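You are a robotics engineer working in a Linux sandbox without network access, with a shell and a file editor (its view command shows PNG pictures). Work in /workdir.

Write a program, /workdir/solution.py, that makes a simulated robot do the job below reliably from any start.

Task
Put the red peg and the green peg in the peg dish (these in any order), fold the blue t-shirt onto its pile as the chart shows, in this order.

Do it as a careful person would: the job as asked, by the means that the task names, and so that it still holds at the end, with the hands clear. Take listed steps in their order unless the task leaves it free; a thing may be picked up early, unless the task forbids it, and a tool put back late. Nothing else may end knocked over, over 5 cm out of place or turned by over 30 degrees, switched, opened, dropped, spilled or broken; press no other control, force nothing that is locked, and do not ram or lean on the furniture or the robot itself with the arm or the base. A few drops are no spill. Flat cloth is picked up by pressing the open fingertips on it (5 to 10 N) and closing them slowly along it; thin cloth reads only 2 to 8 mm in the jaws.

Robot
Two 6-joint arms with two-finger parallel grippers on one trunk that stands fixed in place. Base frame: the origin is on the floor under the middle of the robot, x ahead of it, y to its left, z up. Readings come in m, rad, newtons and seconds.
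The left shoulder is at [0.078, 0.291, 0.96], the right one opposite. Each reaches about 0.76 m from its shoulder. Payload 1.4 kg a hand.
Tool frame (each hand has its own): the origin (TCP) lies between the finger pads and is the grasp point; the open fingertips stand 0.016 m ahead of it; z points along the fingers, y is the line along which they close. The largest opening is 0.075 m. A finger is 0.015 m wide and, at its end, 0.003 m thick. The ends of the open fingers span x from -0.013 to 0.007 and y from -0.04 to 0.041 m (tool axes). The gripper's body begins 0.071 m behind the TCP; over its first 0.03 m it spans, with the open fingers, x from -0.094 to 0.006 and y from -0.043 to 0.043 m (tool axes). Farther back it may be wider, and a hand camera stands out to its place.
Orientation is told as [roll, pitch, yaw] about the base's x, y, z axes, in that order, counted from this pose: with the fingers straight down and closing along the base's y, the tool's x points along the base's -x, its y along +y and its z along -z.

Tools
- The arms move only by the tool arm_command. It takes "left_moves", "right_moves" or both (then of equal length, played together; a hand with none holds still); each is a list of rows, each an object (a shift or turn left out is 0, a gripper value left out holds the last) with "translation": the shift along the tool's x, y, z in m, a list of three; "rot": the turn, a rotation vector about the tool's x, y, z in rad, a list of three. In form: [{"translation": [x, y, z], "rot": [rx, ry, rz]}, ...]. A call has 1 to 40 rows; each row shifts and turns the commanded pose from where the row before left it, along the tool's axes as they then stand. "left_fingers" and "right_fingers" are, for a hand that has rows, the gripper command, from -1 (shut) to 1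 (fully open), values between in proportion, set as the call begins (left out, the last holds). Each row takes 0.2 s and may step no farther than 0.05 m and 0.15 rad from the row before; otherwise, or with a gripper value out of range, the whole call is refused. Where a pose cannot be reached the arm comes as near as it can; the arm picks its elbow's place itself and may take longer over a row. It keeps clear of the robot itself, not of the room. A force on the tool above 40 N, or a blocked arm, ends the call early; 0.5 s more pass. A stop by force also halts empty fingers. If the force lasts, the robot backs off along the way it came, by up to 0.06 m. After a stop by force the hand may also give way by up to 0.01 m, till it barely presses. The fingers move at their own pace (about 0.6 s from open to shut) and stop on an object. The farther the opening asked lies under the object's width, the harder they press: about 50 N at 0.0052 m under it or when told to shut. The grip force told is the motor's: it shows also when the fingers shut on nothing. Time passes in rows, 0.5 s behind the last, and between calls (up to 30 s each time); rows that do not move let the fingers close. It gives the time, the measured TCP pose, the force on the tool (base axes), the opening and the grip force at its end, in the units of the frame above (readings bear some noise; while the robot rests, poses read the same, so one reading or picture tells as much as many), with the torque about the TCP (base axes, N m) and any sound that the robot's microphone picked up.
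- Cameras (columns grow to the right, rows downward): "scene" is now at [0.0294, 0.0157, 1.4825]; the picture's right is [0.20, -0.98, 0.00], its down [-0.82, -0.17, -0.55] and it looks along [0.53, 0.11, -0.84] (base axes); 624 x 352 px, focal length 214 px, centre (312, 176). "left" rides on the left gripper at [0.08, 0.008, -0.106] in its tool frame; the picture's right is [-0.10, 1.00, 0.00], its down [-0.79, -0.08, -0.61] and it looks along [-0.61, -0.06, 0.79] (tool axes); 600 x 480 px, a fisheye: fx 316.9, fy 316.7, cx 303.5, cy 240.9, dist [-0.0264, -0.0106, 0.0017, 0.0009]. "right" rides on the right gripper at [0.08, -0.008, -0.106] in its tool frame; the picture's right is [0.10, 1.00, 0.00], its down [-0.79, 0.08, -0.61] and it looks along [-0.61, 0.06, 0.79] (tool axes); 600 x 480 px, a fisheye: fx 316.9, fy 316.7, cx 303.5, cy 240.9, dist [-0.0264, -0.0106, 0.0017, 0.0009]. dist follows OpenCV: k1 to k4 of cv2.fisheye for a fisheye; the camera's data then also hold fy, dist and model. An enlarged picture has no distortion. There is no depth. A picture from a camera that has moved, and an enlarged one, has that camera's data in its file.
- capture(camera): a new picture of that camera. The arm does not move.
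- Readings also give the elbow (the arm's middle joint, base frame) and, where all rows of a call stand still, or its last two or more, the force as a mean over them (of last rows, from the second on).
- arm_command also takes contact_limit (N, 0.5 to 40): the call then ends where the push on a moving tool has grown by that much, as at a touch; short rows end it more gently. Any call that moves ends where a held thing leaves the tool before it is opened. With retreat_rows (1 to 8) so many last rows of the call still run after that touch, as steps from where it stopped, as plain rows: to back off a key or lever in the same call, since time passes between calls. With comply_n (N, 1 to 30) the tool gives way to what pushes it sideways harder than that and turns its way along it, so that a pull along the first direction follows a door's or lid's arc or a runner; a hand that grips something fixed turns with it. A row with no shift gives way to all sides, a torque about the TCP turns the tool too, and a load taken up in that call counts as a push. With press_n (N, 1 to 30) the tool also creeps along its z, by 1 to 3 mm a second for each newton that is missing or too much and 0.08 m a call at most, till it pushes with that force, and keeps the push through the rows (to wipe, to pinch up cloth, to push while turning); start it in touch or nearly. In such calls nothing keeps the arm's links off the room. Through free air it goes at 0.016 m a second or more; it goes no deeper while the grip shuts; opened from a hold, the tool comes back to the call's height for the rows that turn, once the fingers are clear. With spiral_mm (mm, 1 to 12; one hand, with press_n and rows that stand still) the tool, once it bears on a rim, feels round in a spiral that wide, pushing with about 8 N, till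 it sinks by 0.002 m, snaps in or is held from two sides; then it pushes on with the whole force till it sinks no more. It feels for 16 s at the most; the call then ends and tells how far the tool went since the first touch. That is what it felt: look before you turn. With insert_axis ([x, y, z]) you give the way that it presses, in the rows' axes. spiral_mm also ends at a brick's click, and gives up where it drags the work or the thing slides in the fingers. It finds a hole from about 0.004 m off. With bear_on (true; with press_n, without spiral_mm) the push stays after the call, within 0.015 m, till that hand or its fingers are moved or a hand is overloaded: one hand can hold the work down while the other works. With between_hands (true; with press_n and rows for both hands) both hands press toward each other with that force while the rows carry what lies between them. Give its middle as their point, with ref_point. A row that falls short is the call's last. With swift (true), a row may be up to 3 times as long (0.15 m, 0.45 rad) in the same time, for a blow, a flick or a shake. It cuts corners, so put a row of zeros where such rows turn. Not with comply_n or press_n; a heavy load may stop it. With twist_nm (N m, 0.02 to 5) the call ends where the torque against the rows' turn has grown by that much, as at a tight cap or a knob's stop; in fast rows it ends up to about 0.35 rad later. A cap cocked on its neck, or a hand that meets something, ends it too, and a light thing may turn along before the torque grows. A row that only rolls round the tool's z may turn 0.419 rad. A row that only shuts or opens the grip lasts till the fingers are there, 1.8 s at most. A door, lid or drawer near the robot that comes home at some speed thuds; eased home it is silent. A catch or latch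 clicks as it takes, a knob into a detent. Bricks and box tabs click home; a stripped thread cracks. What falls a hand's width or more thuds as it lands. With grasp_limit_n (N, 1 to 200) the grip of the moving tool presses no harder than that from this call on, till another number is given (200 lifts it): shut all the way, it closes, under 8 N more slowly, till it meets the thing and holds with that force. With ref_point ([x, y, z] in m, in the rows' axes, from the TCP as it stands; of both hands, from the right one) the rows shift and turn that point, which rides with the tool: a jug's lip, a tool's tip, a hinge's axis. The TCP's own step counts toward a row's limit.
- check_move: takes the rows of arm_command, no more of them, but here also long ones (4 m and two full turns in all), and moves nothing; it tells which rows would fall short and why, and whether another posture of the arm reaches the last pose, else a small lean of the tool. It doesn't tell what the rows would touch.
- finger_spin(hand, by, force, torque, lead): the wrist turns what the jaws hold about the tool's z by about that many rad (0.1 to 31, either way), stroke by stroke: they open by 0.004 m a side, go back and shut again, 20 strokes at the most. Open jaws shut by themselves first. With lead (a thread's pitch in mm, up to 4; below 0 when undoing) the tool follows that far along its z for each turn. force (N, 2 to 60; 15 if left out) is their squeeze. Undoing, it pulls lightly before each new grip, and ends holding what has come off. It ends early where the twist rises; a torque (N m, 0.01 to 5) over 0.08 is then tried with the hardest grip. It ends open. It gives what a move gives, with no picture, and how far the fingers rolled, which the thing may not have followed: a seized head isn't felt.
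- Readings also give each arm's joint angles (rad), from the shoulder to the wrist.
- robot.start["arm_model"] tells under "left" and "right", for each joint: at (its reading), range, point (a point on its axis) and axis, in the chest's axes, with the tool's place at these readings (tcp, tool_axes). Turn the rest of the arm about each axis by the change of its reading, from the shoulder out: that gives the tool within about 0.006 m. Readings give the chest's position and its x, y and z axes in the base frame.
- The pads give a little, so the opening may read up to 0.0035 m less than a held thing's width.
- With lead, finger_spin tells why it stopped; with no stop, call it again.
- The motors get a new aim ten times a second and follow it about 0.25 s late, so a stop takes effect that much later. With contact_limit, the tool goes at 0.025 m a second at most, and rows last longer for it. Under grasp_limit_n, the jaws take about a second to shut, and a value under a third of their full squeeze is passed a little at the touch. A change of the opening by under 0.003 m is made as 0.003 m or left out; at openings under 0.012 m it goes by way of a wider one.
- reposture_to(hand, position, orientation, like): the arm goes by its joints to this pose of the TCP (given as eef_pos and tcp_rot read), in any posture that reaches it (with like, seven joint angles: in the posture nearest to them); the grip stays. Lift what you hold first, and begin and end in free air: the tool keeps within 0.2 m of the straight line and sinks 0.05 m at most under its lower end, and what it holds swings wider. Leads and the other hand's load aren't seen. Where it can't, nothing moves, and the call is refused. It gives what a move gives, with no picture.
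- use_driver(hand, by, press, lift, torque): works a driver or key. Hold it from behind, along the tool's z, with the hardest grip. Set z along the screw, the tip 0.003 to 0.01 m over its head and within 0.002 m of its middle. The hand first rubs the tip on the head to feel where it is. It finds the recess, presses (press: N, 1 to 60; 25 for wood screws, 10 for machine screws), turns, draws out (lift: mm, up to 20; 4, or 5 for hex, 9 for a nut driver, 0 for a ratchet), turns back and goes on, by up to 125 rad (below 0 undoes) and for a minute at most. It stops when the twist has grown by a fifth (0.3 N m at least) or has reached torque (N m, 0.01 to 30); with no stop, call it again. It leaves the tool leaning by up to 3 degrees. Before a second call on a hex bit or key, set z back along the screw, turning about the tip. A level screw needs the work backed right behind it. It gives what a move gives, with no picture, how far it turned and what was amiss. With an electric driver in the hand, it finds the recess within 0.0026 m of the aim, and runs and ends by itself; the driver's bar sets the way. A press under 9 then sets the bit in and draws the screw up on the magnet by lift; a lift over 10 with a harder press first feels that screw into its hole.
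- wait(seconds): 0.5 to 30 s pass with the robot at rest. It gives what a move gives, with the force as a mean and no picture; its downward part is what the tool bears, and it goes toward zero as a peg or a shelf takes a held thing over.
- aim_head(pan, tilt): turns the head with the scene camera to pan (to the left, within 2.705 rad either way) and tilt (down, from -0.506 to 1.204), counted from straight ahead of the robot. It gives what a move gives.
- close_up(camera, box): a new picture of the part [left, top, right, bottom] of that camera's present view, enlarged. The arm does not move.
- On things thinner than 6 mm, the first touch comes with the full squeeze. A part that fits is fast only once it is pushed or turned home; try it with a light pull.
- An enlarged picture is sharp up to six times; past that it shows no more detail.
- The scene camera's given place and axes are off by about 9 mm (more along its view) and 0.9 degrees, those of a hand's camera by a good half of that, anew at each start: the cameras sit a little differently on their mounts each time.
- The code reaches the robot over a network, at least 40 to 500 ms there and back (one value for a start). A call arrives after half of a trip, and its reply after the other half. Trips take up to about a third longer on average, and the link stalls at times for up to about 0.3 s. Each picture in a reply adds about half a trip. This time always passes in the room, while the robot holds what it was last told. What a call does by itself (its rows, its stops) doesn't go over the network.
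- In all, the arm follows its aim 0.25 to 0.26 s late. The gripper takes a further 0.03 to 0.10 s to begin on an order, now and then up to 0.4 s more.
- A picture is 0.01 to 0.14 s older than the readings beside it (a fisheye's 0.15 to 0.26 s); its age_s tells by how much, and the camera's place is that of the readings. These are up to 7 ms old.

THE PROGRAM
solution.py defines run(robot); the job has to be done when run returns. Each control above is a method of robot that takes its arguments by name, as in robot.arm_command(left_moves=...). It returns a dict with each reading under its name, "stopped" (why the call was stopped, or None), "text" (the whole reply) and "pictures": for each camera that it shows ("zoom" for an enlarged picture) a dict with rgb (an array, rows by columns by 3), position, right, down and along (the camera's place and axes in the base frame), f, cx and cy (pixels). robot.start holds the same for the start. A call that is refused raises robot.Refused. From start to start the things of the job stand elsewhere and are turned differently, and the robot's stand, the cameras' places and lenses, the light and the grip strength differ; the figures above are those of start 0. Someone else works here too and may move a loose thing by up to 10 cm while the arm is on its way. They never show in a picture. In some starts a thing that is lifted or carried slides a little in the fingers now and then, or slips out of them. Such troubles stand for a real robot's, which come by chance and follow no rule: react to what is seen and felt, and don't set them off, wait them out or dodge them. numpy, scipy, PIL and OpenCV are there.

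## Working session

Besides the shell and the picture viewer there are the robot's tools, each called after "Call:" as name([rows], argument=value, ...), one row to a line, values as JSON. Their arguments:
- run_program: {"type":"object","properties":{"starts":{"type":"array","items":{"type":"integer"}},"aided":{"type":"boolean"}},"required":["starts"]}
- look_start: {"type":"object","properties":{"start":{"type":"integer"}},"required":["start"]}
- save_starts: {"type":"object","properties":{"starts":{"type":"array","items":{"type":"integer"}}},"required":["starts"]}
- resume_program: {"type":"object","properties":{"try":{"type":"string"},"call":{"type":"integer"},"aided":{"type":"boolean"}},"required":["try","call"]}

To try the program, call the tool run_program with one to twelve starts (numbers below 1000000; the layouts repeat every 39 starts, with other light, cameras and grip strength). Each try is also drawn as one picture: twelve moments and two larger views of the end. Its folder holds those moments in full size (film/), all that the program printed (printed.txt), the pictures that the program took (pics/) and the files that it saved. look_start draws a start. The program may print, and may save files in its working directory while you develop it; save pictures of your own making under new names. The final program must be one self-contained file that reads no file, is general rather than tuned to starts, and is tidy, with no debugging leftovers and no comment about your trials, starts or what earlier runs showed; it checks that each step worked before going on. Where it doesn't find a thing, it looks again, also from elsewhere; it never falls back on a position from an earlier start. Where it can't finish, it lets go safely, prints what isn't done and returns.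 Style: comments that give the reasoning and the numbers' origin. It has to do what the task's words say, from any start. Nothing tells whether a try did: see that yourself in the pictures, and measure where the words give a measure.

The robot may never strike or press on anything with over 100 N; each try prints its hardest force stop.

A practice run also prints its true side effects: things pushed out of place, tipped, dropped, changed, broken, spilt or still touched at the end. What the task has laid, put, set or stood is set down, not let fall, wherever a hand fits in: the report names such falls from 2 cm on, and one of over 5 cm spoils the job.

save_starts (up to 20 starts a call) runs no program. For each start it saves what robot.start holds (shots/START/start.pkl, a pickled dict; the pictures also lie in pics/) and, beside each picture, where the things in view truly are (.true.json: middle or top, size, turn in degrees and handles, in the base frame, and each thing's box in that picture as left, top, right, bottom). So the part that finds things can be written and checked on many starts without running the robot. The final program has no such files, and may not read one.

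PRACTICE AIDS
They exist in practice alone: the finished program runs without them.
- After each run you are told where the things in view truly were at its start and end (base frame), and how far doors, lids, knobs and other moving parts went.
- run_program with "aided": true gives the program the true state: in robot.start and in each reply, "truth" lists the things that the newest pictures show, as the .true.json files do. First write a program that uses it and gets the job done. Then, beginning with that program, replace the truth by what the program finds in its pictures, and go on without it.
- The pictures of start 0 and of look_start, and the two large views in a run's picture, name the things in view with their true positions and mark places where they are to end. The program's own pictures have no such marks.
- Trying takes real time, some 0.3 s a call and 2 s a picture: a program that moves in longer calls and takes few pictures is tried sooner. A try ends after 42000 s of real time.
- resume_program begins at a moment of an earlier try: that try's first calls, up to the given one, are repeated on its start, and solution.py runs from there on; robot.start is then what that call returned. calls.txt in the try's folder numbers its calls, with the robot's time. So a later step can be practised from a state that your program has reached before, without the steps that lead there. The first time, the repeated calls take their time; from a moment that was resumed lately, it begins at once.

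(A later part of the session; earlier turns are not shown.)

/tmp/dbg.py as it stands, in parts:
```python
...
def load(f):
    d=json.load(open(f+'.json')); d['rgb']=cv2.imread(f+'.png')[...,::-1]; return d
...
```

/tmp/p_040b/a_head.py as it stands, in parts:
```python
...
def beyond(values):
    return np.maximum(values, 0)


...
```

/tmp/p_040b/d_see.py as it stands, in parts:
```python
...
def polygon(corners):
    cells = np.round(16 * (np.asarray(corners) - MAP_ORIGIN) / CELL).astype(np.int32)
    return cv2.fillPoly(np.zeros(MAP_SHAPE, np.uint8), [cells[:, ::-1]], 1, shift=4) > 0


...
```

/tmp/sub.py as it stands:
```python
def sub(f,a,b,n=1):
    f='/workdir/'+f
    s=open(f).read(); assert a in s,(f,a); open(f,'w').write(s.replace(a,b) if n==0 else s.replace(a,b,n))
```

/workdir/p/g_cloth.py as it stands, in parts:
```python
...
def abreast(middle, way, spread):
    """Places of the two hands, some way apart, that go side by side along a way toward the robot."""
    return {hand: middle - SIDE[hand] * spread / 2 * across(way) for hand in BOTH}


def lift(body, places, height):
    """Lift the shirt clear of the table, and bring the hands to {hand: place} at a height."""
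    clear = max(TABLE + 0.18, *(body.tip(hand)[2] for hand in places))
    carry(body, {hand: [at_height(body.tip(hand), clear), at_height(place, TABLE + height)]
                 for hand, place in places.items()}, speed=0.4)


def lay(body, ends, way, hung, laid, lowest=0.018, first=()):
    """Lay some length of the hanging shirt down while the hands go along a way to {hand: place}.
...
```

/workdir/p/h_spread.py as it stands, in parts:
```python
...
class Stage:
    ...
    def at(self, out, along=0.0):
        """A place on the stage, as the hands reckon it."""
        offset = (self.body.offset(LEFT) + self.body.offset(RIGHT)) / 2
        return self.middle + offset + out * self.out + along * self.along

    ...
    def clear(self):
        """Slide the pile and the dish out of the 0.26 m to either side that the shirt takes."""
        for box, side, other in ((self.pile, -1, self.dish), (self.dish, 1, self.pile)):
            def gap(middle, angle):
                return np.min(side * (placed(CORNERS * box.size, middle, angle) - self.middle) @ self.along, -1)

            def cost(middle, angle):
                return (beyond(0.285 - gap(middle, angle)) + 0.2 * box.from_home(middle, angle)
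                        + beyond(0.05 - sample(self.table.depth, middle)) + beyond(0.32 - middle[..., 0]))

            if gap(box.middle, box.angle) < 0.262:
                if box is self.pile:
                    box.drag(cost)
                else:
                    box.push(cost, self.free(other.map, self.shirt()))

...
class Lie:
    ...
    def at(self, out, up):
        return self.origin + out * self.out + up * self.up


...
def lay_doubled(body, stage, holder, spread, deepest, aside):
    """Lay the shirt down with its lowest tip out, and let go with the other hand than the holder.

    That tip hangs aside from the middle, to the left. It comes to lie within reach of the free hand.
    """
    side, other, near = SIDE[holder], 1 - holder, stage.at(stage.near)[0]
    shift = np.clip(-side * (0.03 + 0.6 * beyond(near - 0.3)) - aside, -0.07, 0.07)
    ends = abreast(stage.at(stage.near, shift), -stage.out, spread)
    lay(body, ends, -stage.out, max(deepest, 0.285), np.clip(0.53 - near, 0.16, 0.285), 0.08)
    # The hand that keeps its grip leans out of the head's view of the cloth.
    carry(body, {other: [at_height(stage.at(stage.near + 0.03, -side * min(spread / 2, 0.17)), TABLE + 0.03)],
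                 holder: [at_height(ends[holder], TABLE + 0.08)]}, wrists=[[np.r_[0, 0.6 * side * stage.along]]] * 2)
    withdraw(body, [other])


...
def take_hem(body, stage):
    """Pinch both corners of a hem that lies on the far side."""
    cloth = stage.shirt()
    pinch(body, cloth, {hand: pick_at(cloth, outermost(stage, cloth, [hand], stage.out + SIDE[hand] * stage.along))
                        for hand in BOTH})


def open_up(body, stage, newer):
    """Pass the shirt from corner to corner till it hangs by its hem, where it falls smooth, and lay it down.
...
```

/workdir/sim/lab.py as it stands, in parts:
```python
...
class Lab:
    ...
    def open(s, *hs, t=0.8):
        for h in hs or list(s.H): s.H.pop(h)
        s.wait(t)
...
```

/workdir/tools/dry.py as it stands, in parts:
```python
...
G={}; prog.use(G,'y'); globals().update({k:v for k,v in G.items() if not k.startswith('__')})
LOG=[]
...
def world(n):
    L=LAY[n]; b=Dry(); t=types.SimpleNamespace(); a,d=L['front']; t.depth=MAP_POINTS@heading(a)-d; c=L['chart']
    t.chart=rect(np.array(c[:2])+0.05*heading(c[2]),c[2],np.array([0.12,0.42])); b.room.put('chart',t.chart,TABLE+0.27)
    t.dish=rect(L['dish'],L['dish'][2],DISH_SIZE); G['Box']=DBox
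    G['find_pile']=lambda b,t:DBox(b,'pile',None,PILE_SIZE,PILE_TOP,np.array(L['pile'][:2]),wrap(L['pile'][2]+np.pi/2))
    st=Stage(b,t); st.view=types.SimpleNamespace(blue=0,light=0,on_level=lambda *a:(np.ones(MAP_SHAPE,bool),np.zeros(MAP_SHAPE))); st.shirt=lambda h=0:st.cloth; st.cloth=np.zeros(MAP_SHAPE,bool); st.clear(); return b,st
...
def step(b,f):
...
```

View /workdir/view/b.png

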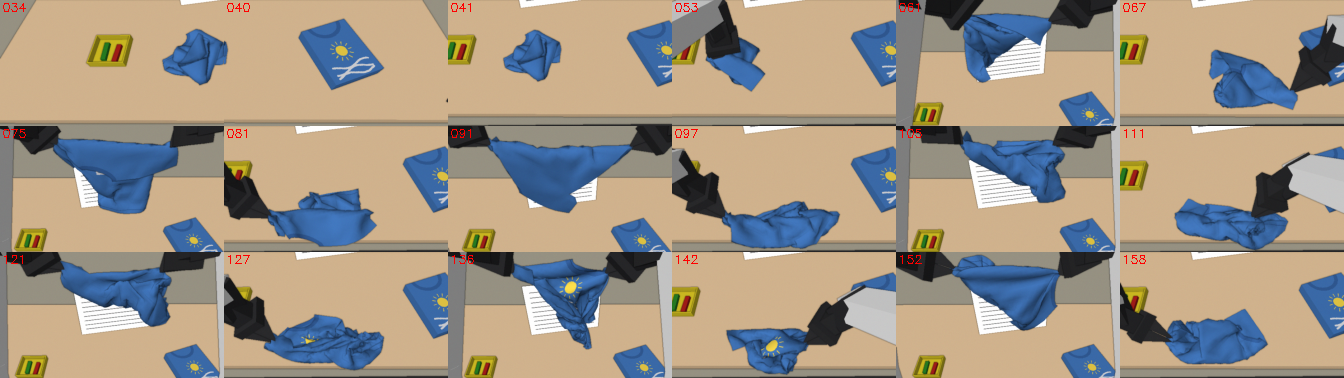

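View /workdir/view/a.png

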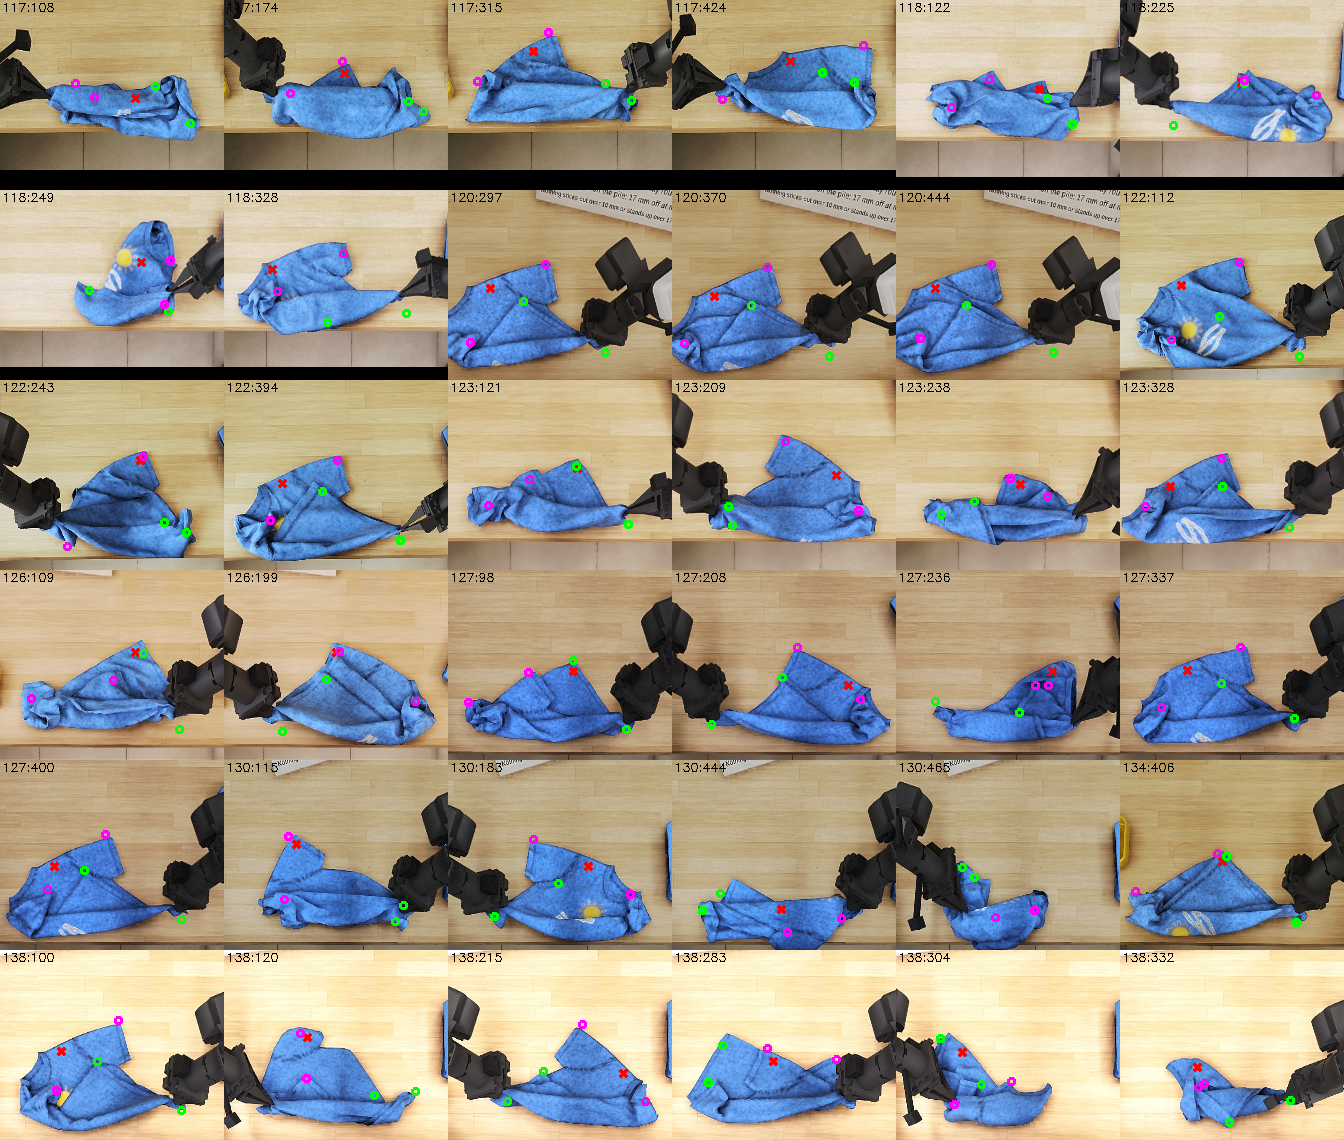

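```bash
cd /workdir; cat > /tmp/ed4.py <<'E'
from sub import sub
f='p/h_spread.py'
sub(f,"lay(body, ends, -stage.out, max(deepest, 0.285), np.clip(0.53 - near, 0.16, 0.285), 0.08)",
 "hung = max(deepest + 0.02, 0.235)\n    lay(body, ends, -stage.out, hung, np.clip(0.53 - near, 0.175, hung), 0.08)")
sub(f,"out of the 0.26 m to either side that the shirt takes.","out of the room to either side that the shirt and the hands take.")
sub(f,"for box, side, other in ((self.pile, -1, self.dish), (self.dish, 1, self.pile)):","for box, side, room, other in ((self.pile, -1, 0.275, self.dish), (self.dish, 1, 0.255, self.pile)):")
sub(f,"beyond(0.285 - gap(middle, angle))","beyond(room + 0.025 - gap(middle, angle))")
sub(f,"box.angle) < 0.262:","box.angle) < room:")
E
PYTHONPATH=/tmp python /tmp/ed4.py; export OMP_NUM_THREADS=1; python tools/dry.py tfhrp "(0.07,)" 4 7 8 25 37 0 2>&1 | cut -c1-420
cat > /tmp/dopen.py <<'E'
import sys; sys.path.insert(0,'/workdir/tools')
from dry import *
import pickle
H=pickle.load(open('/tmp/hangs.pkl','rb'))
def job(n,seq,newer):
    b,st=world(n); seq=[next(r for r in H if f"{r['d']}:{r['t']:.0f}"==k) for k in seq]; it=iter(seq); cur={}
    st.cloth=polygon([st.at(a,c) for a,c in ((-0.1,-0.2),(-0.02,-0.15),(0.12,-0.15),(0.16,0),(0.12,0.15),(-0.02,0.15),(-0.1,0.2))])
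    def taut(body,m,way,h):
        cur['r']=next(it); s=cur['r']['spread']; lift(body,abreast(m,way,s),h); return s-0.015
    G['draw_taut']=taut; G['hanging']=lambda *a:cur['r']['low']
    def f():
        take_hem(b,st); open_up(b,st,newer)
    r=step(b,f)
    return f'{n}: {[a[:2] if a[0]=="ROUND" else a[0] for a in LOG if "ROUND" in a[0]]} {r}'
if __name__=='__main__':
    from multiprocessing import Pool
    J=[(n,s,w) for n in (5,0,3,7) for s,w in ((['122:102','120:102','120:134'],1),(['123:111','123:279','t84:308','149:284','118:134'],0))]
    for r in Pool(2).starmap(job,J): print(r)
E
python /tmp/dopen.py | cut -c1-400
```

```text
4 x 0.39 y 0.00 a -0.0 hem 0 skew 0.07: . . . . . . gap 137 min 125 [(5, np.float64(0.0)), (-175, np.float64(0.0))] | . . . . . gap 94 min 98 [(5, np.float64(0.0)), (126, np.float64(0.45))] | . . . . . gap 25 min 18 [(119, np.float64(0.45)), (50, np.float64(0.15))] | . . . . gap  min 302 [] | [1.0, 0.1] | . . . . . . gap 28 min 28 [(0, np.float64(0.22)), (179, np.float64(0.37))] | [[0.4, -0.16, 6.19, 0.01]]
4 x 0.39 y 0.00 a -0.0 hem 1 skew -0.07: . . . . . . gap 136 min 125 [(175, np.float64(0.0)), (-5, np.float64(0.0))] | . . . . . gap 95 min 96 [(175, np.float64(0.0)), (58, np.float64(0.45))] | . . 10 . . gap 25 min 18 [(61, np.float64(0.45)), (130, np.float64(0.15))] | . . . . gap  min 353 [] | [1.0, 0.04] | . . . . . . gap 28 min 28 [(0, np.float64(0.22)), (179, np.float64(0.37))] | [[0.4, -0.16, 6.19, 0.01]]
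7 x 0.44 y 0.00 a -0.0 hem 0 skew 0.07: . . . . . . gap 146 min 146 [(5, np.float64(0.0)), (5, np.float64(0.0))] | . . . . . gap 115 min 115 [(-175, np.float64(0.0)), (138, np.float64(0.6))] | . . 13 . . gap 5 min 5 [(106, np.float64(0.45)), (47, np.float64(0.22))] | . . . . gap  min 333 [] | [1.0, 0.17] | . . . . . . gap 25 min 35 [(2, np.float64(0.22)), (179, np.float64(0.45))] | [[0.44, -0.16, 11.19, 0.04]]
7 x 0.44 y 0.00 a -0.0 hem 1 skew -0.07: . . . . . . gap 146 min 146 [(175, np.float64(0.0)), (175, np.float64(0.0))] | . . . . . gap 116 min 116 [(-5, np.float64(0.0)), (42, np.float64(0.6))] | . . 13 . . gap 5 min 5 [(74, np.float64(0.45)), (133, np.float64(0.23))] | . . . . gap  min 383 [] | [1.0, 0.05] | . . . . . . gap 25 min 35 [(2, np.float64(0.22)), (179, np.float64(0.45))] | [[0.44, -0.16, 11.19, 0.04]]
8 x 0.38 y 0.02 a -0.0 hem 0 skew 0.07: . . . . . . gap 137 min 110 [(5, np.float64(0.0)), (-175, np.float64(0.0))] | . . . . . gap 135 min 139 [(5, np.float64(0.0)), (-5, np.float64(0.38))] | . 10 . . . gap 26 min 18 [(135, np.float64(0.45)), (53, np.float64(0.0))] | . . . . gap  min 302 [] | [1.0, 0.1] | . . . . . . gap 28 min 28 [(0, np.float64(0.22)), (179, np.float64(0.37))] | [[0.4, -0.14, 7.27, 0.0]]
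8 x 0.38 y 0.02 a -0.0 hem 1 skew -0.07: . . . . . . gap 137 min 117 [(175, np.float64(0.0)), (-5, np.float64(0.0))] | . . . . . gap 123 min 119 [(175, np.float64(0.0)), (-171, np.float64(0.38))] | . . . . . gap 23 min 18 [(38, np.float64(0.45)), (127, np.float64(0.07))] | . . . . gap  min 344 [] | [1.0, 0.04] | . . . . . . gap 28 min 28 [(0, np.float64(0.22)), (179, np.float64(0.37))] | [[0.4, -0.14, 7.27, 0.0]]
25 x 0.38 y -0.01 a -0.0 hem 0 skew 0.07: . . . . . . gap 137 min 110 [(5, np.float64(0.0)), (-175, np.float64(0.0))] | . . . . . gap 130 min 129 [(5, np.float64(0.0)), (-9, np.float64(0.38))] | . . . . . gap 23 min 18 [(142, np.float64(0.45)), (53, np.float64(0.08))] | . . . . gap  min 302 [] | [1.0, 0.1] | . . . . . . gap 28 min 28 [(0, np.float64(0.22)), (179, np.float64(0.37))] | [[0.4, -0.16, 7.0, 0.01]]
25 x 0.38 y -0.01 a -0.0 hem 1 skew -0.07: . . . . . . gap 137 min 119 [(175, np.float64(0.0)), (-5, np.float64(0.0))] | . . . . . gap 90 min 91 [(175, np.float64(0.0)), (54, np.float64(0.45))] | . 10 . . . gap 26 min 18 [(45, np.float64(0.45)), (127, np.float64(0.0))] | . . . . gap  min 328 [] | [1.0, 0.03] | . . . . . . gap 28 min 28 [(0, np.float64(0.22)), (179, np.float64(0.37))] | [[0.4, -0.16, 7.0, 0.01]]
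37 x 0.38 y 0.03 a -0.0 hem 0 skew 0.07: . . . . . . gap 137 min 110 [(5, np.float64(0.0)), (-175, np.float64(0.0))] | . . . . . gap 100 min 99 [(5, np.float64(0.0)), (159, np.float64(0.38))] | . 10 . . . gap 27 min 18 [(135, np.float64(0.45)), (53, np.float64(0.0))] | . . . . gap  min 302 [] | [1.0, 0.1] | . . . . . . gap 28 min 28 [(-1, np.float64(0.22)), (179, np.float64(0.37))] | [[0.39, -0.13, -6.27, 0.02]]
37 x 0.38 y 0.03 a -0.0 hem 1 skew -0.07: . . . . . . gap 136 min 111 [(175, np.float64(0.0)), (-5, np.float64(0.0))] | . . . . . gap 121 min 116 [(175, np.float64(0.0)), (-171, np.float64(0.38))] | . . . . . gap 23 min 18 [(38, np.float64(0.45)), (127, np.float64(0.08))] | . . . . gap  min 353 [] | [1.0, 0.04] | . . . . . . gap 28 min 28 [(-1, np.float64(0.22)), (179, np.float64(0.37))] | [[0.39, -0.13, -6.27, 0.02]
0 x 0.47 y 0.00 a -0.0 hem 0 skew 0.07: . . . . . . gap 159 min 157 [(-179, np.float64(0.0)), (-12, np.float64(0.08))] | . . . . . gap 158 min 156 [(-169, np.float64(0.3)), (126, np.float64(0.68))] | . . 11 . . gap 6 min 8 [(138, np.float64(0.52)), (40, np.float64(0.38))] | . . . . gap  min 367 [] | [1.0, 0.08] | . . . . . . gap 60 min 58 [(3, np.float64(0.53)), (176, np.float64(0.52))] | [[0.49, -0.23, 7.73, 0.08]]
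0 x 0.47 y 0.00 a -0.0 hem 1 skew -0.07: . . . . . . gap 167 min 166 [(-1, np.float64(0.0)), (-172, np.float64(0.15))] | . . . . . gap 158 min 152 [(-11, np.float64(0.3)), (54, np.float64(0.68))] | . . 12 . . gap 6 min 8 [(42, np.float64(0.53)), (140, np.float64(0.38))] | . . . . gap  min 367 [] | [1.0, 0.08] | . . . . . . gap 60 min 58 [(3, np.float64(0.53)), (176, np.float64(0.52))] | [[0.49, -0.23, 7.73, 0.08]]
5: [('ROUND', 'swap'), 'ROUND cuffs newer', 'ROUND end newer'] . . . . . . . . . . . . . . . . . . . . . gap 88 271 88 min 43 [(141, np.float64(0.0)), (39, np.float64(0.0))]
5: [('ROUND', 'diagonal'), ('ROUND', 'diagonal'), ('ROUND', 'swap'), 'ROUND cuffs newer', 'ROUND end newer'] . . . . . . . . . . . . . . . . . . . . . . . . . . . . . . . . . . . gap 88 238 202 247 88 min 27 [(141, np.float64(0.0)), (39, np.float64(0.0))]
0: [('ROUND', 'swap'), 'ROUND cuffs newer', 'ROUND end newer'] . . . . . . . . . . . . . . . . . 33 . . . gap 63 222 63 min 36 [(-39, np.float64(0.22)), (78, np.float64(0.3))]
0: [('ROUND', 'diagonal'), ('ROUND', 'diagonal'), ('ROUND', 'swap'), 'ROUND cuffs newer', 'ROUND end newer'] . . . . . . . . . . . . . . . . . . . . . . . . . . . . . . . 16 . . . gap 63 192 203 282 63 min 35 [(-39, np.float64(0.22)), (78, np.float64(0.3))]
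3: [('ROUND', 'swap'), 'ROUND cuffs newer', 'ROUND end newer'] . . . . . . . . . . . . . . . . . . . . . gap 81 213 81 min 18 [(141, np.float64(0.0)), (-166, np.float64(0.0))]
3: [('ROUND', 'diagonal'), ('ROUND', 'diagonal'), ('ROUND', 'swap'), 'ROUND cuffs newer', 'ROUND end newer'] . . . . . . . . . . . . . . . . . . . . . . . . . . . . . . . . . . . gap 81 186 128 227 81 min 26 [(141, np.float64(0.0)), (-166, np.float64(0.0))]
7: [('ROUND', 'swap'), 'ROUND cuffs newer', 'ROUND end newer'] . . . . . . . . . . . . . . . . . 11 . . . gap 57 220 57 min 38 [(-27, np.float64(0.0)), (14, np.float64(0.15))]
7: [('ROUND', 'diagonal'), ('ROUND', 'diagonal'), ('ROUND', 'swap'), 'ROUND cuffs newer', 'ROUND end newer'] . . . . . . . . . . . . . . . . . . . . . . . . . . . . . . . . . . . gap 57 189 204 274 57 min 32 [(-27, np.float64(0.0)), (14, np.float64(0.15))]
```

```bash
cd /workdir; head -c 1500 e.py; cat build.sh; wc -l p/*
```

```text
END = 1798585241; PEEK, CAP = False, (END - _T0) / 60 - 15
import types
def zoom(body, pile, tag):
    body.park(); body.scene(pile.middle + 0.17 * heading(np.arange(8) * np.pi / 4)); tell(body, tag); slabs(body)
_pegs = put_pegs
def put_pegs(body, table):
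    try: _pegs(body, table)
    except Trouble as e: note('PEGS FAILED', e); body.park()
_far = fold_far_side
def fold_far_side(*a):
    globals().update(CAP=(END - _T0) / 60); return _far(*a)
_put = put_on_pile
def put_on_pile(body, stage):
    globals().update(PEEK=True); _put(body, stage); side_look(body, stage.pile); globals().update(PEEK=False)
_restore = Stage.restore
def restore(s):
    _restore(s); on_pile(s.body, s.pile); note('TRUTH', true(s.body))
Stage.restore = restore
def side_look(body, pile):
    """hand-camera views of the pile from low angles"""
    goals = {}
    for hand in BOTH:
        tip = at_height(pile.middle + [-0.1, 0.17 * SIDE[hand]], PILE_TOP + 0.09)
        q = inverse(hand, tip, tool_axes(-0.9 * SIDE[hand], 1.0))
        if np.all(q > JOINT_MIN) and np.all(q < JOINT_MAX): goals[hand] = q
    with contextlib.suppress(Trouble):
        body.transit(goals, opening=FULL_OPENING); peek(body, goals)
    body.park()
def main(robot):
    emu = "EMU" in globals(); flat = _os.environ.get('FLAT')
    if not flat and robot.start.get('t', 9) is not None and robot.start.get('t', 9) < 1: return _run(robot)
    if emu:
        for k, p in enumerate(EMU.pegs): p[0][:2] = np.array(EMU.L['dish'][:2]) + [0, 0.04#!/bin/bash
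# development build: parts + dev aids + experiment
cd /workdir; cat p/[a-y]_*.py tools/dev.py ${1:-e.py} > solution.py
    61 p/a_head.py
   101 p/b_kin.py
   197 p/c_plan.py
   230 p/d_see.py
   201 p/e_arms.py
   170 p/f_pegs.py
   217 p/f_push.py
   178 p/g_cloth.py
   342 p/h_spread.py
   195 p/i_fold.py
    24 p/j_run.py
  1916 total
```

```bash
cd /workdir; cat p/h_spread.py
```

```text
# ---------------------------------------------------------------- spreading the shirt
# The outline of half the shirt as it lies flat: distance from the middle line, height above the hem.
PATTERN = np.array([[0.04, 0], [0.148, 0], [0.15, 0.245], [0.19, 0.23], [0.245, 0.305], [0.137, 0.378], [0.052, 0.423]])
HALF_BODY, (PEAK, SHIRT_LENGTH) = PATTERN[2, 0], PATTERN[-1] + [0.003, 0]
LONGEST = 0.52                                  # the shirt's diagonal: it hangs no lower than this
FOLDED_WIDTH, FOLDED_LENGTH = 0.18, 0.22        # as the chart and the pile have them
FOLD = FOLDED_WIDTH / 2                         # from the middle line
PATIENCE = 470.0                                # robot's time after which it gives up, s; two or three fresh starts
TOLERANCE = 0.025                               # by the task, for the size and for the edges on the pile


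class Stage:
    """The place on the table where the shirt is worked on, lying sideways, with the pile and the dish.

    "out" runs across the shirt, away from the robot, and "along" to the left.
    """

    def __init__(self, body, table):
        self.body, self.table = body, table
        self.pile = find_pile(body, table)
        self.dish = Box(body, 'dish', dish_map, DISH_SIZE, DISH_RIM, *rectangle(table.dish)[::2])
        x, y, turn = (a.ravel() for a in np.meshgrid(
            np.arange(0.25, 0.6, 0.01), np.arange(-0.36, 0.36, 0.015), np.arange(-1.0, 0.55, 0.1)))
        middle = np.stack([x, y], -1)

        def spots(outs, alongs):
            return placed(np.array(list(itertools.product(outs, alongs))), middle, turn)

        covered = spots([-0.1, 0, 0.1, 0.2, 0.25], np.linspace(-0.23, 0.23, 5))
        cost = (beyond(0.025 - sample(distance_to(table.chart), covered)).max(1)
                + 3 * beyond(0.005 - sample(table.depth, covered)).max(1)
                + 2 * beyond(0.27 - spots([-0.11], [-0.18, 0.18])[..., 0]).max(1) + 0.05 * turn ** 2)
        for hand in BOTH:
            corners = np.hstack([spots([0.137], [0.197 * SIDE[hand]]), spots([0.18], [0.14 * SIDE[hand]])])
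            cost += 6 * beyond(length(corners - WAIST[hand, :2]) - 0.48).max(1) ** 2
        best = np.argmin(cost)
        self.middle, self.out, self.along = middle[best], heading(turn[best]), across(heading(turn[best]))
        self.near = max(-0.1, 0.04 - sample(table.depth, self.middle))     # loose cloth slides off an edge
        self.hem_hand = None                # on whose side the hem lay when the shirt was last turned over
        note('stage', self.middle, turn[best], 'cost', cost[best])  #dev

    def at(self, out, along=0.0):
        """A place on the stage, as the hands reckon it."""
        offset = (self.body.offset(LEFT) + self.body.offset(RIGHT)) / 2
        return self.middle + offset + out * self.out + along * self.along

    def shirt(self, height=0.003):
        """Map of the shirt, from a picture of the stage or else of the whole table."""
        for region in (self.middle + np.array([[-0.2, -0.38], [0.36, 0.38], [-0.2, 0.38], [0.36, -0.38]]), None):
            self.view = self.body.scene(region)
            allowed = ~grown(self.pile.cover, 0.012) & ~self.table.chart & (self.table.depth > -0.06)
            if found := parts(cloth_map(self.view, TABLE + height) & allowed & (length(MAP_POINTS) < 0.95), 0.006):
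                tell(self.body, 'seen')  #dev
                return found[0]
        raise Trouble('the shirt is not in sight')

    def free(self, *things):
        """Map of the distance to the chart, some other things, and the table's edge."""
        return np.minimum(distance_to(np.any([self.table.chart, *things], 0)), self.table.depth + 0.03)

    def clear(self):
        """Slide the pile and the dish out of the room to either side that the shirt and the hands take."""
        for box, side, room, other in ((self.pile, -1, 0.275, self.dish), (self.dish, 1, 0.255, self.pile)):
            def gap(middle, angle):
                return np.min(side * (placed(CORNERS * box.size, middle, angle) - self.middle) @ self.along, -1)

            def cost(middle, angle):
                return (beyond(room + 0.025 - gap(middle, angle)) + 0.2 * box.from_home(middle, angle)
                        + beyond(0.05 - sample(self.table.depth, middle)) + beyond(0.32 - middle[..., 0]))

            if gap(box.middle, box.angle) < room:
                if box is self.pile:
                    box.drag(cost)
                else:
                    box.push(cost, self.free(other.map, self.shirt()))

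    def restore(self):
        """Push both back to within 0.02 m and 0.2 rad; more pushes would only shift the pile's layers."""
        for box, other in ((self.pile, self.dish), (self.dish, self.pile)):
            box.push(lambda middle, angle: (beyond(length(middle - box.home[0]) - 0.018)
                                            + 0.1 * beyond(np.abs(wrap(angle - box.home[1])) - 0.2)), self.free(other.map))


class Lie:
    """How the shirt lies, by the outline of its far side: its hem's middle, and its ways across and up."""

    def __init__(self, cloth, stage):
        start = MAP_POINTS[cloth].mean(0) + 0.08 * stage.out, bearing(stage.out)
        edge = along_border(PATTERN, 0.016) - [0.1, 0.2]
        # Shoulder and armpit tell best how it lies; the hem's corner or the cuff may be tucked under.
        upper, inner = edge[(edge[:, 0] < 0.11) & (edge[:, 1] > -0.1)], edge[edge[:, 0] < 0.08]
        fits = [fit_shape(cloth, upper * [1, -SIDE[hand]], *start, 0.12, 0.4) for hand in BOTH]
        self.hem_hand = int(np.argmin([fit[0] - 0.002 * (hand == stage.hem_hand) for hand, fit in enumerate(fits)]))
        rough, middle, angle = fits[self.hem_hand]
        whole = fit_shape(cloth, inner * [1, -SIDE[self.hem_hand]], middle, angle, 0.012, 0.12)
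        # A smooth side fits within 0.005 m, and any other outline within some 0.012 m.
        self.smooth = whole[0] < 0.0085
        middle, angle = whole[1:] if self.smooth else (middle, angle)
        self.cloth, self.out = cloth, heading(angle)
        self.up = -SIDE[self.hem_hand] * across(self.out)
        self.origin = middle - 0.1 * self.out - 0.2 * self.up
        self.sideways = (self.smooth or rough < 0.0095) and area(cloth) > 0.06
        # Smooth, it is 0.39 m long on the line of the far fold; a shorter one is tucked under or twisted.
        self.sideways &= np.sum(sample(cloth.astype(float), self.at(FOLD - 0.008, np.arange(-0.1, 0.5, CELL)[:, None]))) * CELL > 0.355
        # The sleeve draws the fit by up to 0.015 m, so the collar is told by its own far peak.
        border = outline(cloth)
        outs, ups = np.array([self.out, self.up]) @ (border - self.origin).T
        self.peak = border[np.argmax(ndimage.uniform_filter1d(ups - 2 * beyond(np.abs(outs - PEAK) - 0.03), 7, mode='wrap'))]
        self.fold, outward, straight = straight_side(cloth, -self.out)
        self.inward = -outward
        hem, self.shoulder = (np.array([self.origin, self.peak]) - self.fold) @ self.inward - [0, PEAK]
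        # Of the back nothing but blue shows, and of the front 0.0014 square metres of print or more.
        blue, light = stage.view.on_level(TABLE + 0.003, stage.view.blue, stage.view.light)
        self.face_up = area(grown(cloth, -0.02) & ~blue & (light > np.median(light[cloth]) - 0.1)) > 0.0002
        # Below the sleeves the light changes by 1 to 2 % a cell on smooth cloth, and by 3 % or more at a pleat.
        back = self.at(np.arange(0.02, 0.125, CELL)[:, None, None], np.arange(0.04, 0.19, CELL)[:, None])
        pleat = np.percentile(ndimage.gaussian_gradient_magnitude(sample(light, back), 2), 97)
        self.neat = (self.sideways and self.smooth and area(cloth) > 0.085 and straight > 0.22 and pleat < 0.028 and not self.face_up
                     and FOLD - 0.02 < min(hem, self.shoulder) and hem < FOLD + 0.035 and self.shoulder < FOLD + 0.022)
        note('lie: misfit', rough, whole[0], 'sideways' if self.sideways else 'mess', 'area', area(cloth), 'hem', self.hem_hand, 'turn', np.degrees(angle), 'straight', straight, 'chord', np.sum(sample(cloth.astype(float), self.at(0.082, np.arange(-0.1, 0.5, CELL)[:, None]))) * CELL, 'UP' if self.face_up else 'DOWN', 'folds', np.array([hem, self.shoulder]), 'neat', self.neat, 'pleat', pleat)  #dev

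    def at(self, out, up):
        return self.origin + out * self.out + up * self.up


def hanging(body, stage):
    """How far the shirt hangs down, at 100 places from beside the left hand to beside the right one."""
    view, tips = body.scene(), np.array([body.tip(hand) for hand in BOTH])
    line = np.linspace(tips[0] + at_height(0.06 * stage.along, 0.0), tips[1] - at_height(0.06 * stage.along, 0.0), 100)
    drops = np.arange(0.03, tips[0, 2] - TABLE + 0.03, 0.004)
    pixels = view.pixels(line - drops[:, None, None] * UP)
    columns, rows = np.moveaxis(np.clip(pixels, 0, np.array(view.blue.shape[::-1]) - 1).astype(int), -1, 0)
    shown = sample(grown(stage.pile.cover, 0.02).astype(float), view.cast(pixels, TABLE)) == 0
    lowest = np.max((view.blue[rows, columns] & shown) * drops[:, None], 0)
    note('hung', np.sort(lowest)[-3], 'median', np.median(lowest), 'profile', lowest[2::5], 'spread', length(tips[0] - tips[-1])); look(body, 'hung')  #dev
    return lowest


def draw_taut(body, middle, way, height):
    """Lift the shirt by both hands and part them till it is taut. Returns how far apart they are."""
    lift(body, abreast(middle, way, max(spread_of(body), 0.2)), height)
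    # Taut cloth holds the soft arms back by about half of a step.
    while (spread := spread_of(body)) < LONGEST - 0.03:
        carry(body, {hand: [at_height(place, TABLE + height)] for hand, place in abreast(middle, way, spread + 0.045).items()})
        note('spread', spread, 'gain', spread_of(body) - spread)  #dev
        if spread_of(body) < spread + 0.031:
            break
    return spread_of(body) - 0.015


def outermost(stage, cloth, hands, direction=None):
    """The tip of the cloth that stands out the most in a direction, or else from the middle."""
    border, middle = outline(grown(grown(cloth, -0.007), 0.007)), MAP_POINTS[cloth].mean(0)
    reach = length(border[:, None] - WAIST[hands, :2])
    worth = (length(border - middle) if direction is None else (border - middle) @ unit(direction))
    worth -= 2 * (beyond(reach.min(1) - PINCH_REACH - 0.01) + beyond(0.02 - sample(stage.table.depth, border))
                  + beyond(0.27 - border[:, 0]))
    return border[np.argmax(ndimage.uniform_filter1d(worth, 5, mode='wrap'))]


def pick_at(cloth, tip):
    point = within(cloth, tip)
    return point, bearing(across(tip - point)), np.pi / 2


def take_tip(body, stage, cloth, direction):
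    """Pinch one tip of the lying shirt. Returns the hand that has it."""
    tip = outermost(stage, cloth, BOTH, direction)
    hand = int(np.argmin(length(tip - WAIST[:, :2])))
    pinch(body, cloth, {hand: pick_at(cloth, tip)})
    return hand


def trail(body, stage, holder, lowest):
    """Hang the shirt from one hand, and draw it out across the table till the hand is at some height."""
    way = SIDE[holder] * stage.along
    end = stage.at(stage.near + 0.12) + 0.25 * way
    lift(body, {holder: end - 0.44 * way}, LONGEST - 0.01)
    lay(body, {holder: end}, way, 0.46, 0.44, lowest)


def take_outermost(body, stage, holder, direction):
    """Pinch with the other hand the tip that stands out the most in a direction. Returns that hand."""
    other, cloth = 1 - holder, stage.shirt()
    pinch(body, cloth, {other: pick_at(cloth, outermost(stage, cloth, [other], direction))})
    return other


def lay_doubled(body, stage, holder, spread, deepest, aside):
    """Lay the shirt down with its lowest tip out, and let go with the other hand than the holder.

    That tip hangs aside from the middle, to the left. It comes to lie within reach of the free hand.
    """
    side, other, near = SIDE[holder], 1 - holder, stage.at(stage.near)[0]
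    shift = np.clip(-side * (0.03 + 0.6 * beyond(near - 0.3)) - aside, -0.07, 0.07)
    ends = abreast(stage.at(stage.near, shift), -stage.out, spread)
    hung = max(deepest + 0.02, 0.235)
    lay(body, ends, -stage.out, hung, np.clip(0.53 - near, 0.175, hung), 0.08)
    # The hand that keeps its grip leans out of the head's view of the cloth.
    carry(body, {other: [at_height(stage.at(stage.near + 0.03, -side * min(spread / 2, 0.17)), TABLE + 0.03)],
                 holder: [at_height(ends[holder], TABLE + 0.08)]}, wrists=[[np.r_[0, 0.6 * side * stage.along]]] * 2)
    withdraw(body, [other])


def lay_toward(body, stage, ends, out, hung, most=LONGEST):
    """Lay the hanging shirt down toward the robot, till the hands are at {hand: place}, and let it go.

    A sleeve hangs up to 0.1 m lower than the body, curled toward the robot, and is brushed out over
    the table first, from as far out as the chart allows. The body is drawn 0.03 m, which smooths it.
    """
    far = min(min((stage.at(0.305) - end) @ out, sample(distance_to(stage.table.chart), end + 0.25 * out) + 0.235)
              for end in ends.values())
    laid = min(hung + 0.03, far - 0.025, most)
    lift(body, {hand: end + far * out for hand, end in ends.items()}, hung + 0.12)
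    look(body, 'hung2')  #dev
    lay(body, ends, -out, hung, laid, first=[(far - 0.01, hung + 0.08), (laid + 0.015, hung + 0.055)])
    look(body, 'laid')  #dev
    withdraw(body, BOTH)


def lay_sideways(body, stage, spread):
    """Lay the shirt that hangs by its hem across the table, with the hem to the right, and let it go.

    Its middle line lies 0.14 m behind the table's edge if it can, so that only a sleeve hangs over.
    """
    way, hung = heading(bearing(-stage.along) + 0.05), SHIRT_LENGTH - 0.028
    end = stage.at(np.clip(0.14 - sample(stage.table.depth, stage.middle), 0.015, 0.04), -np.clip(0.19 + stage.middle[1], 0.17, 0.21))
    lift(body, abreast(end - (hung + 0.045) * way, way, spread), hung + 0.055)
    look(body, 'hung2')  #dev
    lay(body, abreast(end, way, spread), way, hung, hung + 0.022)
    look(body, 'laid')  #dev
    withdraw(body, BOTH)
    stage.hem_hand = RIGHT


def take_hem(body, stage):
    """Pinch both corners of a hem that lies on the far side."""
    cloth = stage.shirt()
    pinch(body, cloth, {hand: pick_at(cloth, outermost(stage, cloth, [hand], stage.out + SIDE[hand] * stage.along))
                        for hand in BOTH})


def open_up(body, stage, newer):
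    """Pass the shirt from corner to corner till it hangs by its hem, where it falls smooth, and lay it down.

    One hand keeps its corner, as a rule the one with the newer grip, and the other goes for the tip
    that hangs lowest. How the shirt hangs tells what they hold, by PATTERN: from the hem, which is
    0.22 to 0.3 m between the pinches, it hangs 0.4 m all along. From both cuffs the hem hangs level,
    0.27 m down or more, and is there to be taken. From a cuff and the opposite corner of the hem,
    the blunt tip of the other sleeve hangs lowest, nearer to the hem, and then the cuff is kept.
    """
    for _ in range(7):
        spread = draw_taut(body, stage.at(0.16), -stage.out, 0.48)
        drops = hanging(body, stage)
        median, low, lower, deepest = np.percentile(drops, [50, 62, 85, 98])
        aside = (0.5 - np.argsort(drops)[-8:].mean() / 99) * (spread + 0.135)
        if spread < 0.305 and median > 0.33:
            note('ROUND end newer', newer, 'median', median)  #dev
            return lay_sideways(body, stage, spread)
        if spread > 0.35 and low > 0.255 and lower - low < 0.03:
            note('ROUND cuffs newer', newer)  #dev
            end = stage.at(max(stage.near, -0.085))
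            short = beyond(end[0] - 0.295)          # so much less is laid flat, to keep the hem within reach
            lay_toward(body, stage, abreast(end, -stage.out, spread), stage.out, 0.26 + 0.35 * short, 0.29 - short)
            take_hem(body, stage)
            continue
        holder = 1 - newer if spread > 0.395 and aside * SIDE[newer] > 0.02 and lower > 0.88 * deepest else newer
        note('ROUND', 'diagonal' if holder == newer else 'swap', 'newer', newer, 'aside', aside, 'deepest', deepest)  #dev
        lay_doubled(body, stage, holder, spread, deepest, aside)
        newer = take_outermost(body, stage, holder, stage.out)
    raise Slip('the shirt does not hang open')


def turn_over(body, stage, lie):
    """Lift the shirt by the line on which its far side is to be folded, and lay it down toward the robot.

    That turns it over, with that side and its sleeve folded in on top, and what lay creased on the
    near side falls open.
    """
    # Where the shirt lies narrow its near side covers that line, so then it is only taken by its
    # edge. Face down it needs two turns anyway, and the first may as well do that.
    narrow = area(lie.cloth) < 0.078 or lie.shoulder < (0.035 if lie.face_up else FOLD - TOLERANCE)
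    # The ridge in the fingers falls outward by 0.008 m at the hem, and inward by 0.01 m at the shoulder.
    lines = np.full(2, HALF_BODY - 0.025) if narrow else FOLD + np.array([-0.008, 0.01])
    stage.hem_hand = lie.hem_hand
    hem = chord(lie.cloth, lie.at(lines[0], 0.2), lie.up)[0] + 0.032 * lie.up
    side = (chord(lie.cloth, hem, lie.out)[1] - hem) @ lie.out
    hem += np.clip(side - (HALF_BODY - lines[0]), -0.02, 0.02) * lie.out
    shoulder = chord(lie.cloth, lie.peak + (lines[1] - PEAK) * lie.out, lie.up)[1] - 0.022 * lie.up
    pinch(body, lie.cloth, {lie.hem_hand: (hem, bearing(lie.out), 0.4), 1 - lie.hem_hand: (shoulder, bearing(lie.out), 0.4)},
          at_hem=lie.hem_hand)
    # The shoulders need the most reach later on, so it is laid as far toward the hem's side as
    # leaves the near hem corner within reach of the other hand.
    shifts = SIDE[lie.hem_hand] * np.linspace(-0.06, 0.03, 10)
    corners = stage.at(-0.075, shifts[:, None] + 0.18 * SIDE[lie.hem_hand])
    shift = shifts[np.argmin(np.abs(length(corners - WAIST[1 - lie.hem_hand, :2]) - 0.56))]
    # The shoulders lie a little farther out, which leaves both hands room there when the hem comes up.
    out = heading(bearing(stage.out) + 0.07 * SIDE[lie.hem_hand])
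    # It also lies as near to the robot as gives a hand 0.05 m between the far sleeve and the chart.
    room = sample(distance_to(stage.table.chart), stage.at(0.26, shift - 0.1 * SIDE[lie.hem_hand]))
    ends = abreast(stage.at(np.clip(room - 0.05, -0.027, 0) - 0.078, shift), -out, spread_of(body) + 0.012)
    lay_toward(body, stage, ends, out, min(HALF_BODY + lines[0] + 0.006, 0.26))


def put_down(body, stage):
    """Lay on the stage what the hands still hold up, and park them open."""
    held = [hand for hand in BOTH if holds(body, hand) and body.tip(hand)[2] > TABLE + 0.035]
    withdraw(body, [hand for hand in BOTH if hand not in held])
    with contextlib.suppress(Slip):
        if len(held) == 2:
            lay_toward(body, stage, abreast(stage.at(0.0), -stage.out, min(spread_of(body), 0.4)), stage.out, 0.26)
        elif held:
            trail(body, stage, held[0], 0.02)
    withdraw(body, BOTH)


def spread_out(body, stage):
    """Shake the shirt out and turn it over till it lies face down with its near side folded in."""
    # Of a shirt that has been laid down the farthest tip is a free one; after a miss another is taken.
    directions = itertools.chain([None], itertools.cycle(stage.out + np.outer([0, 1, 0, -1], stage.along)))
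    turns = None
    while body.reading['t'] < PATIENCE:
        try:
            cloth = stage.shirt()
            lie = None if turns is None else Lie(cloth, stage)
            if turns and lie.neat:
                return
            # Where some turns have not smoothed it, it has a twist that only a fresh start takes out.
            if lie and lie.sideways and turns < (6 if lie.smooth else 3):
                turns += 1
                turn_over(body, stage, lie)
            else:
                turns, holder = None, take_tip(body, stage, cloth, next(directions))
                trail(body, stage, holder, 0.07)
                open_up(body, stage, take_outermost(body, stage, holder, -SIDE[holder] * stage.along))
                turns = 0
        except Slip as slip:
            note('SLIP', slip)  #dev
            put_down(body, stage)
    raise Trouble('the shirt could not be spread out')
```

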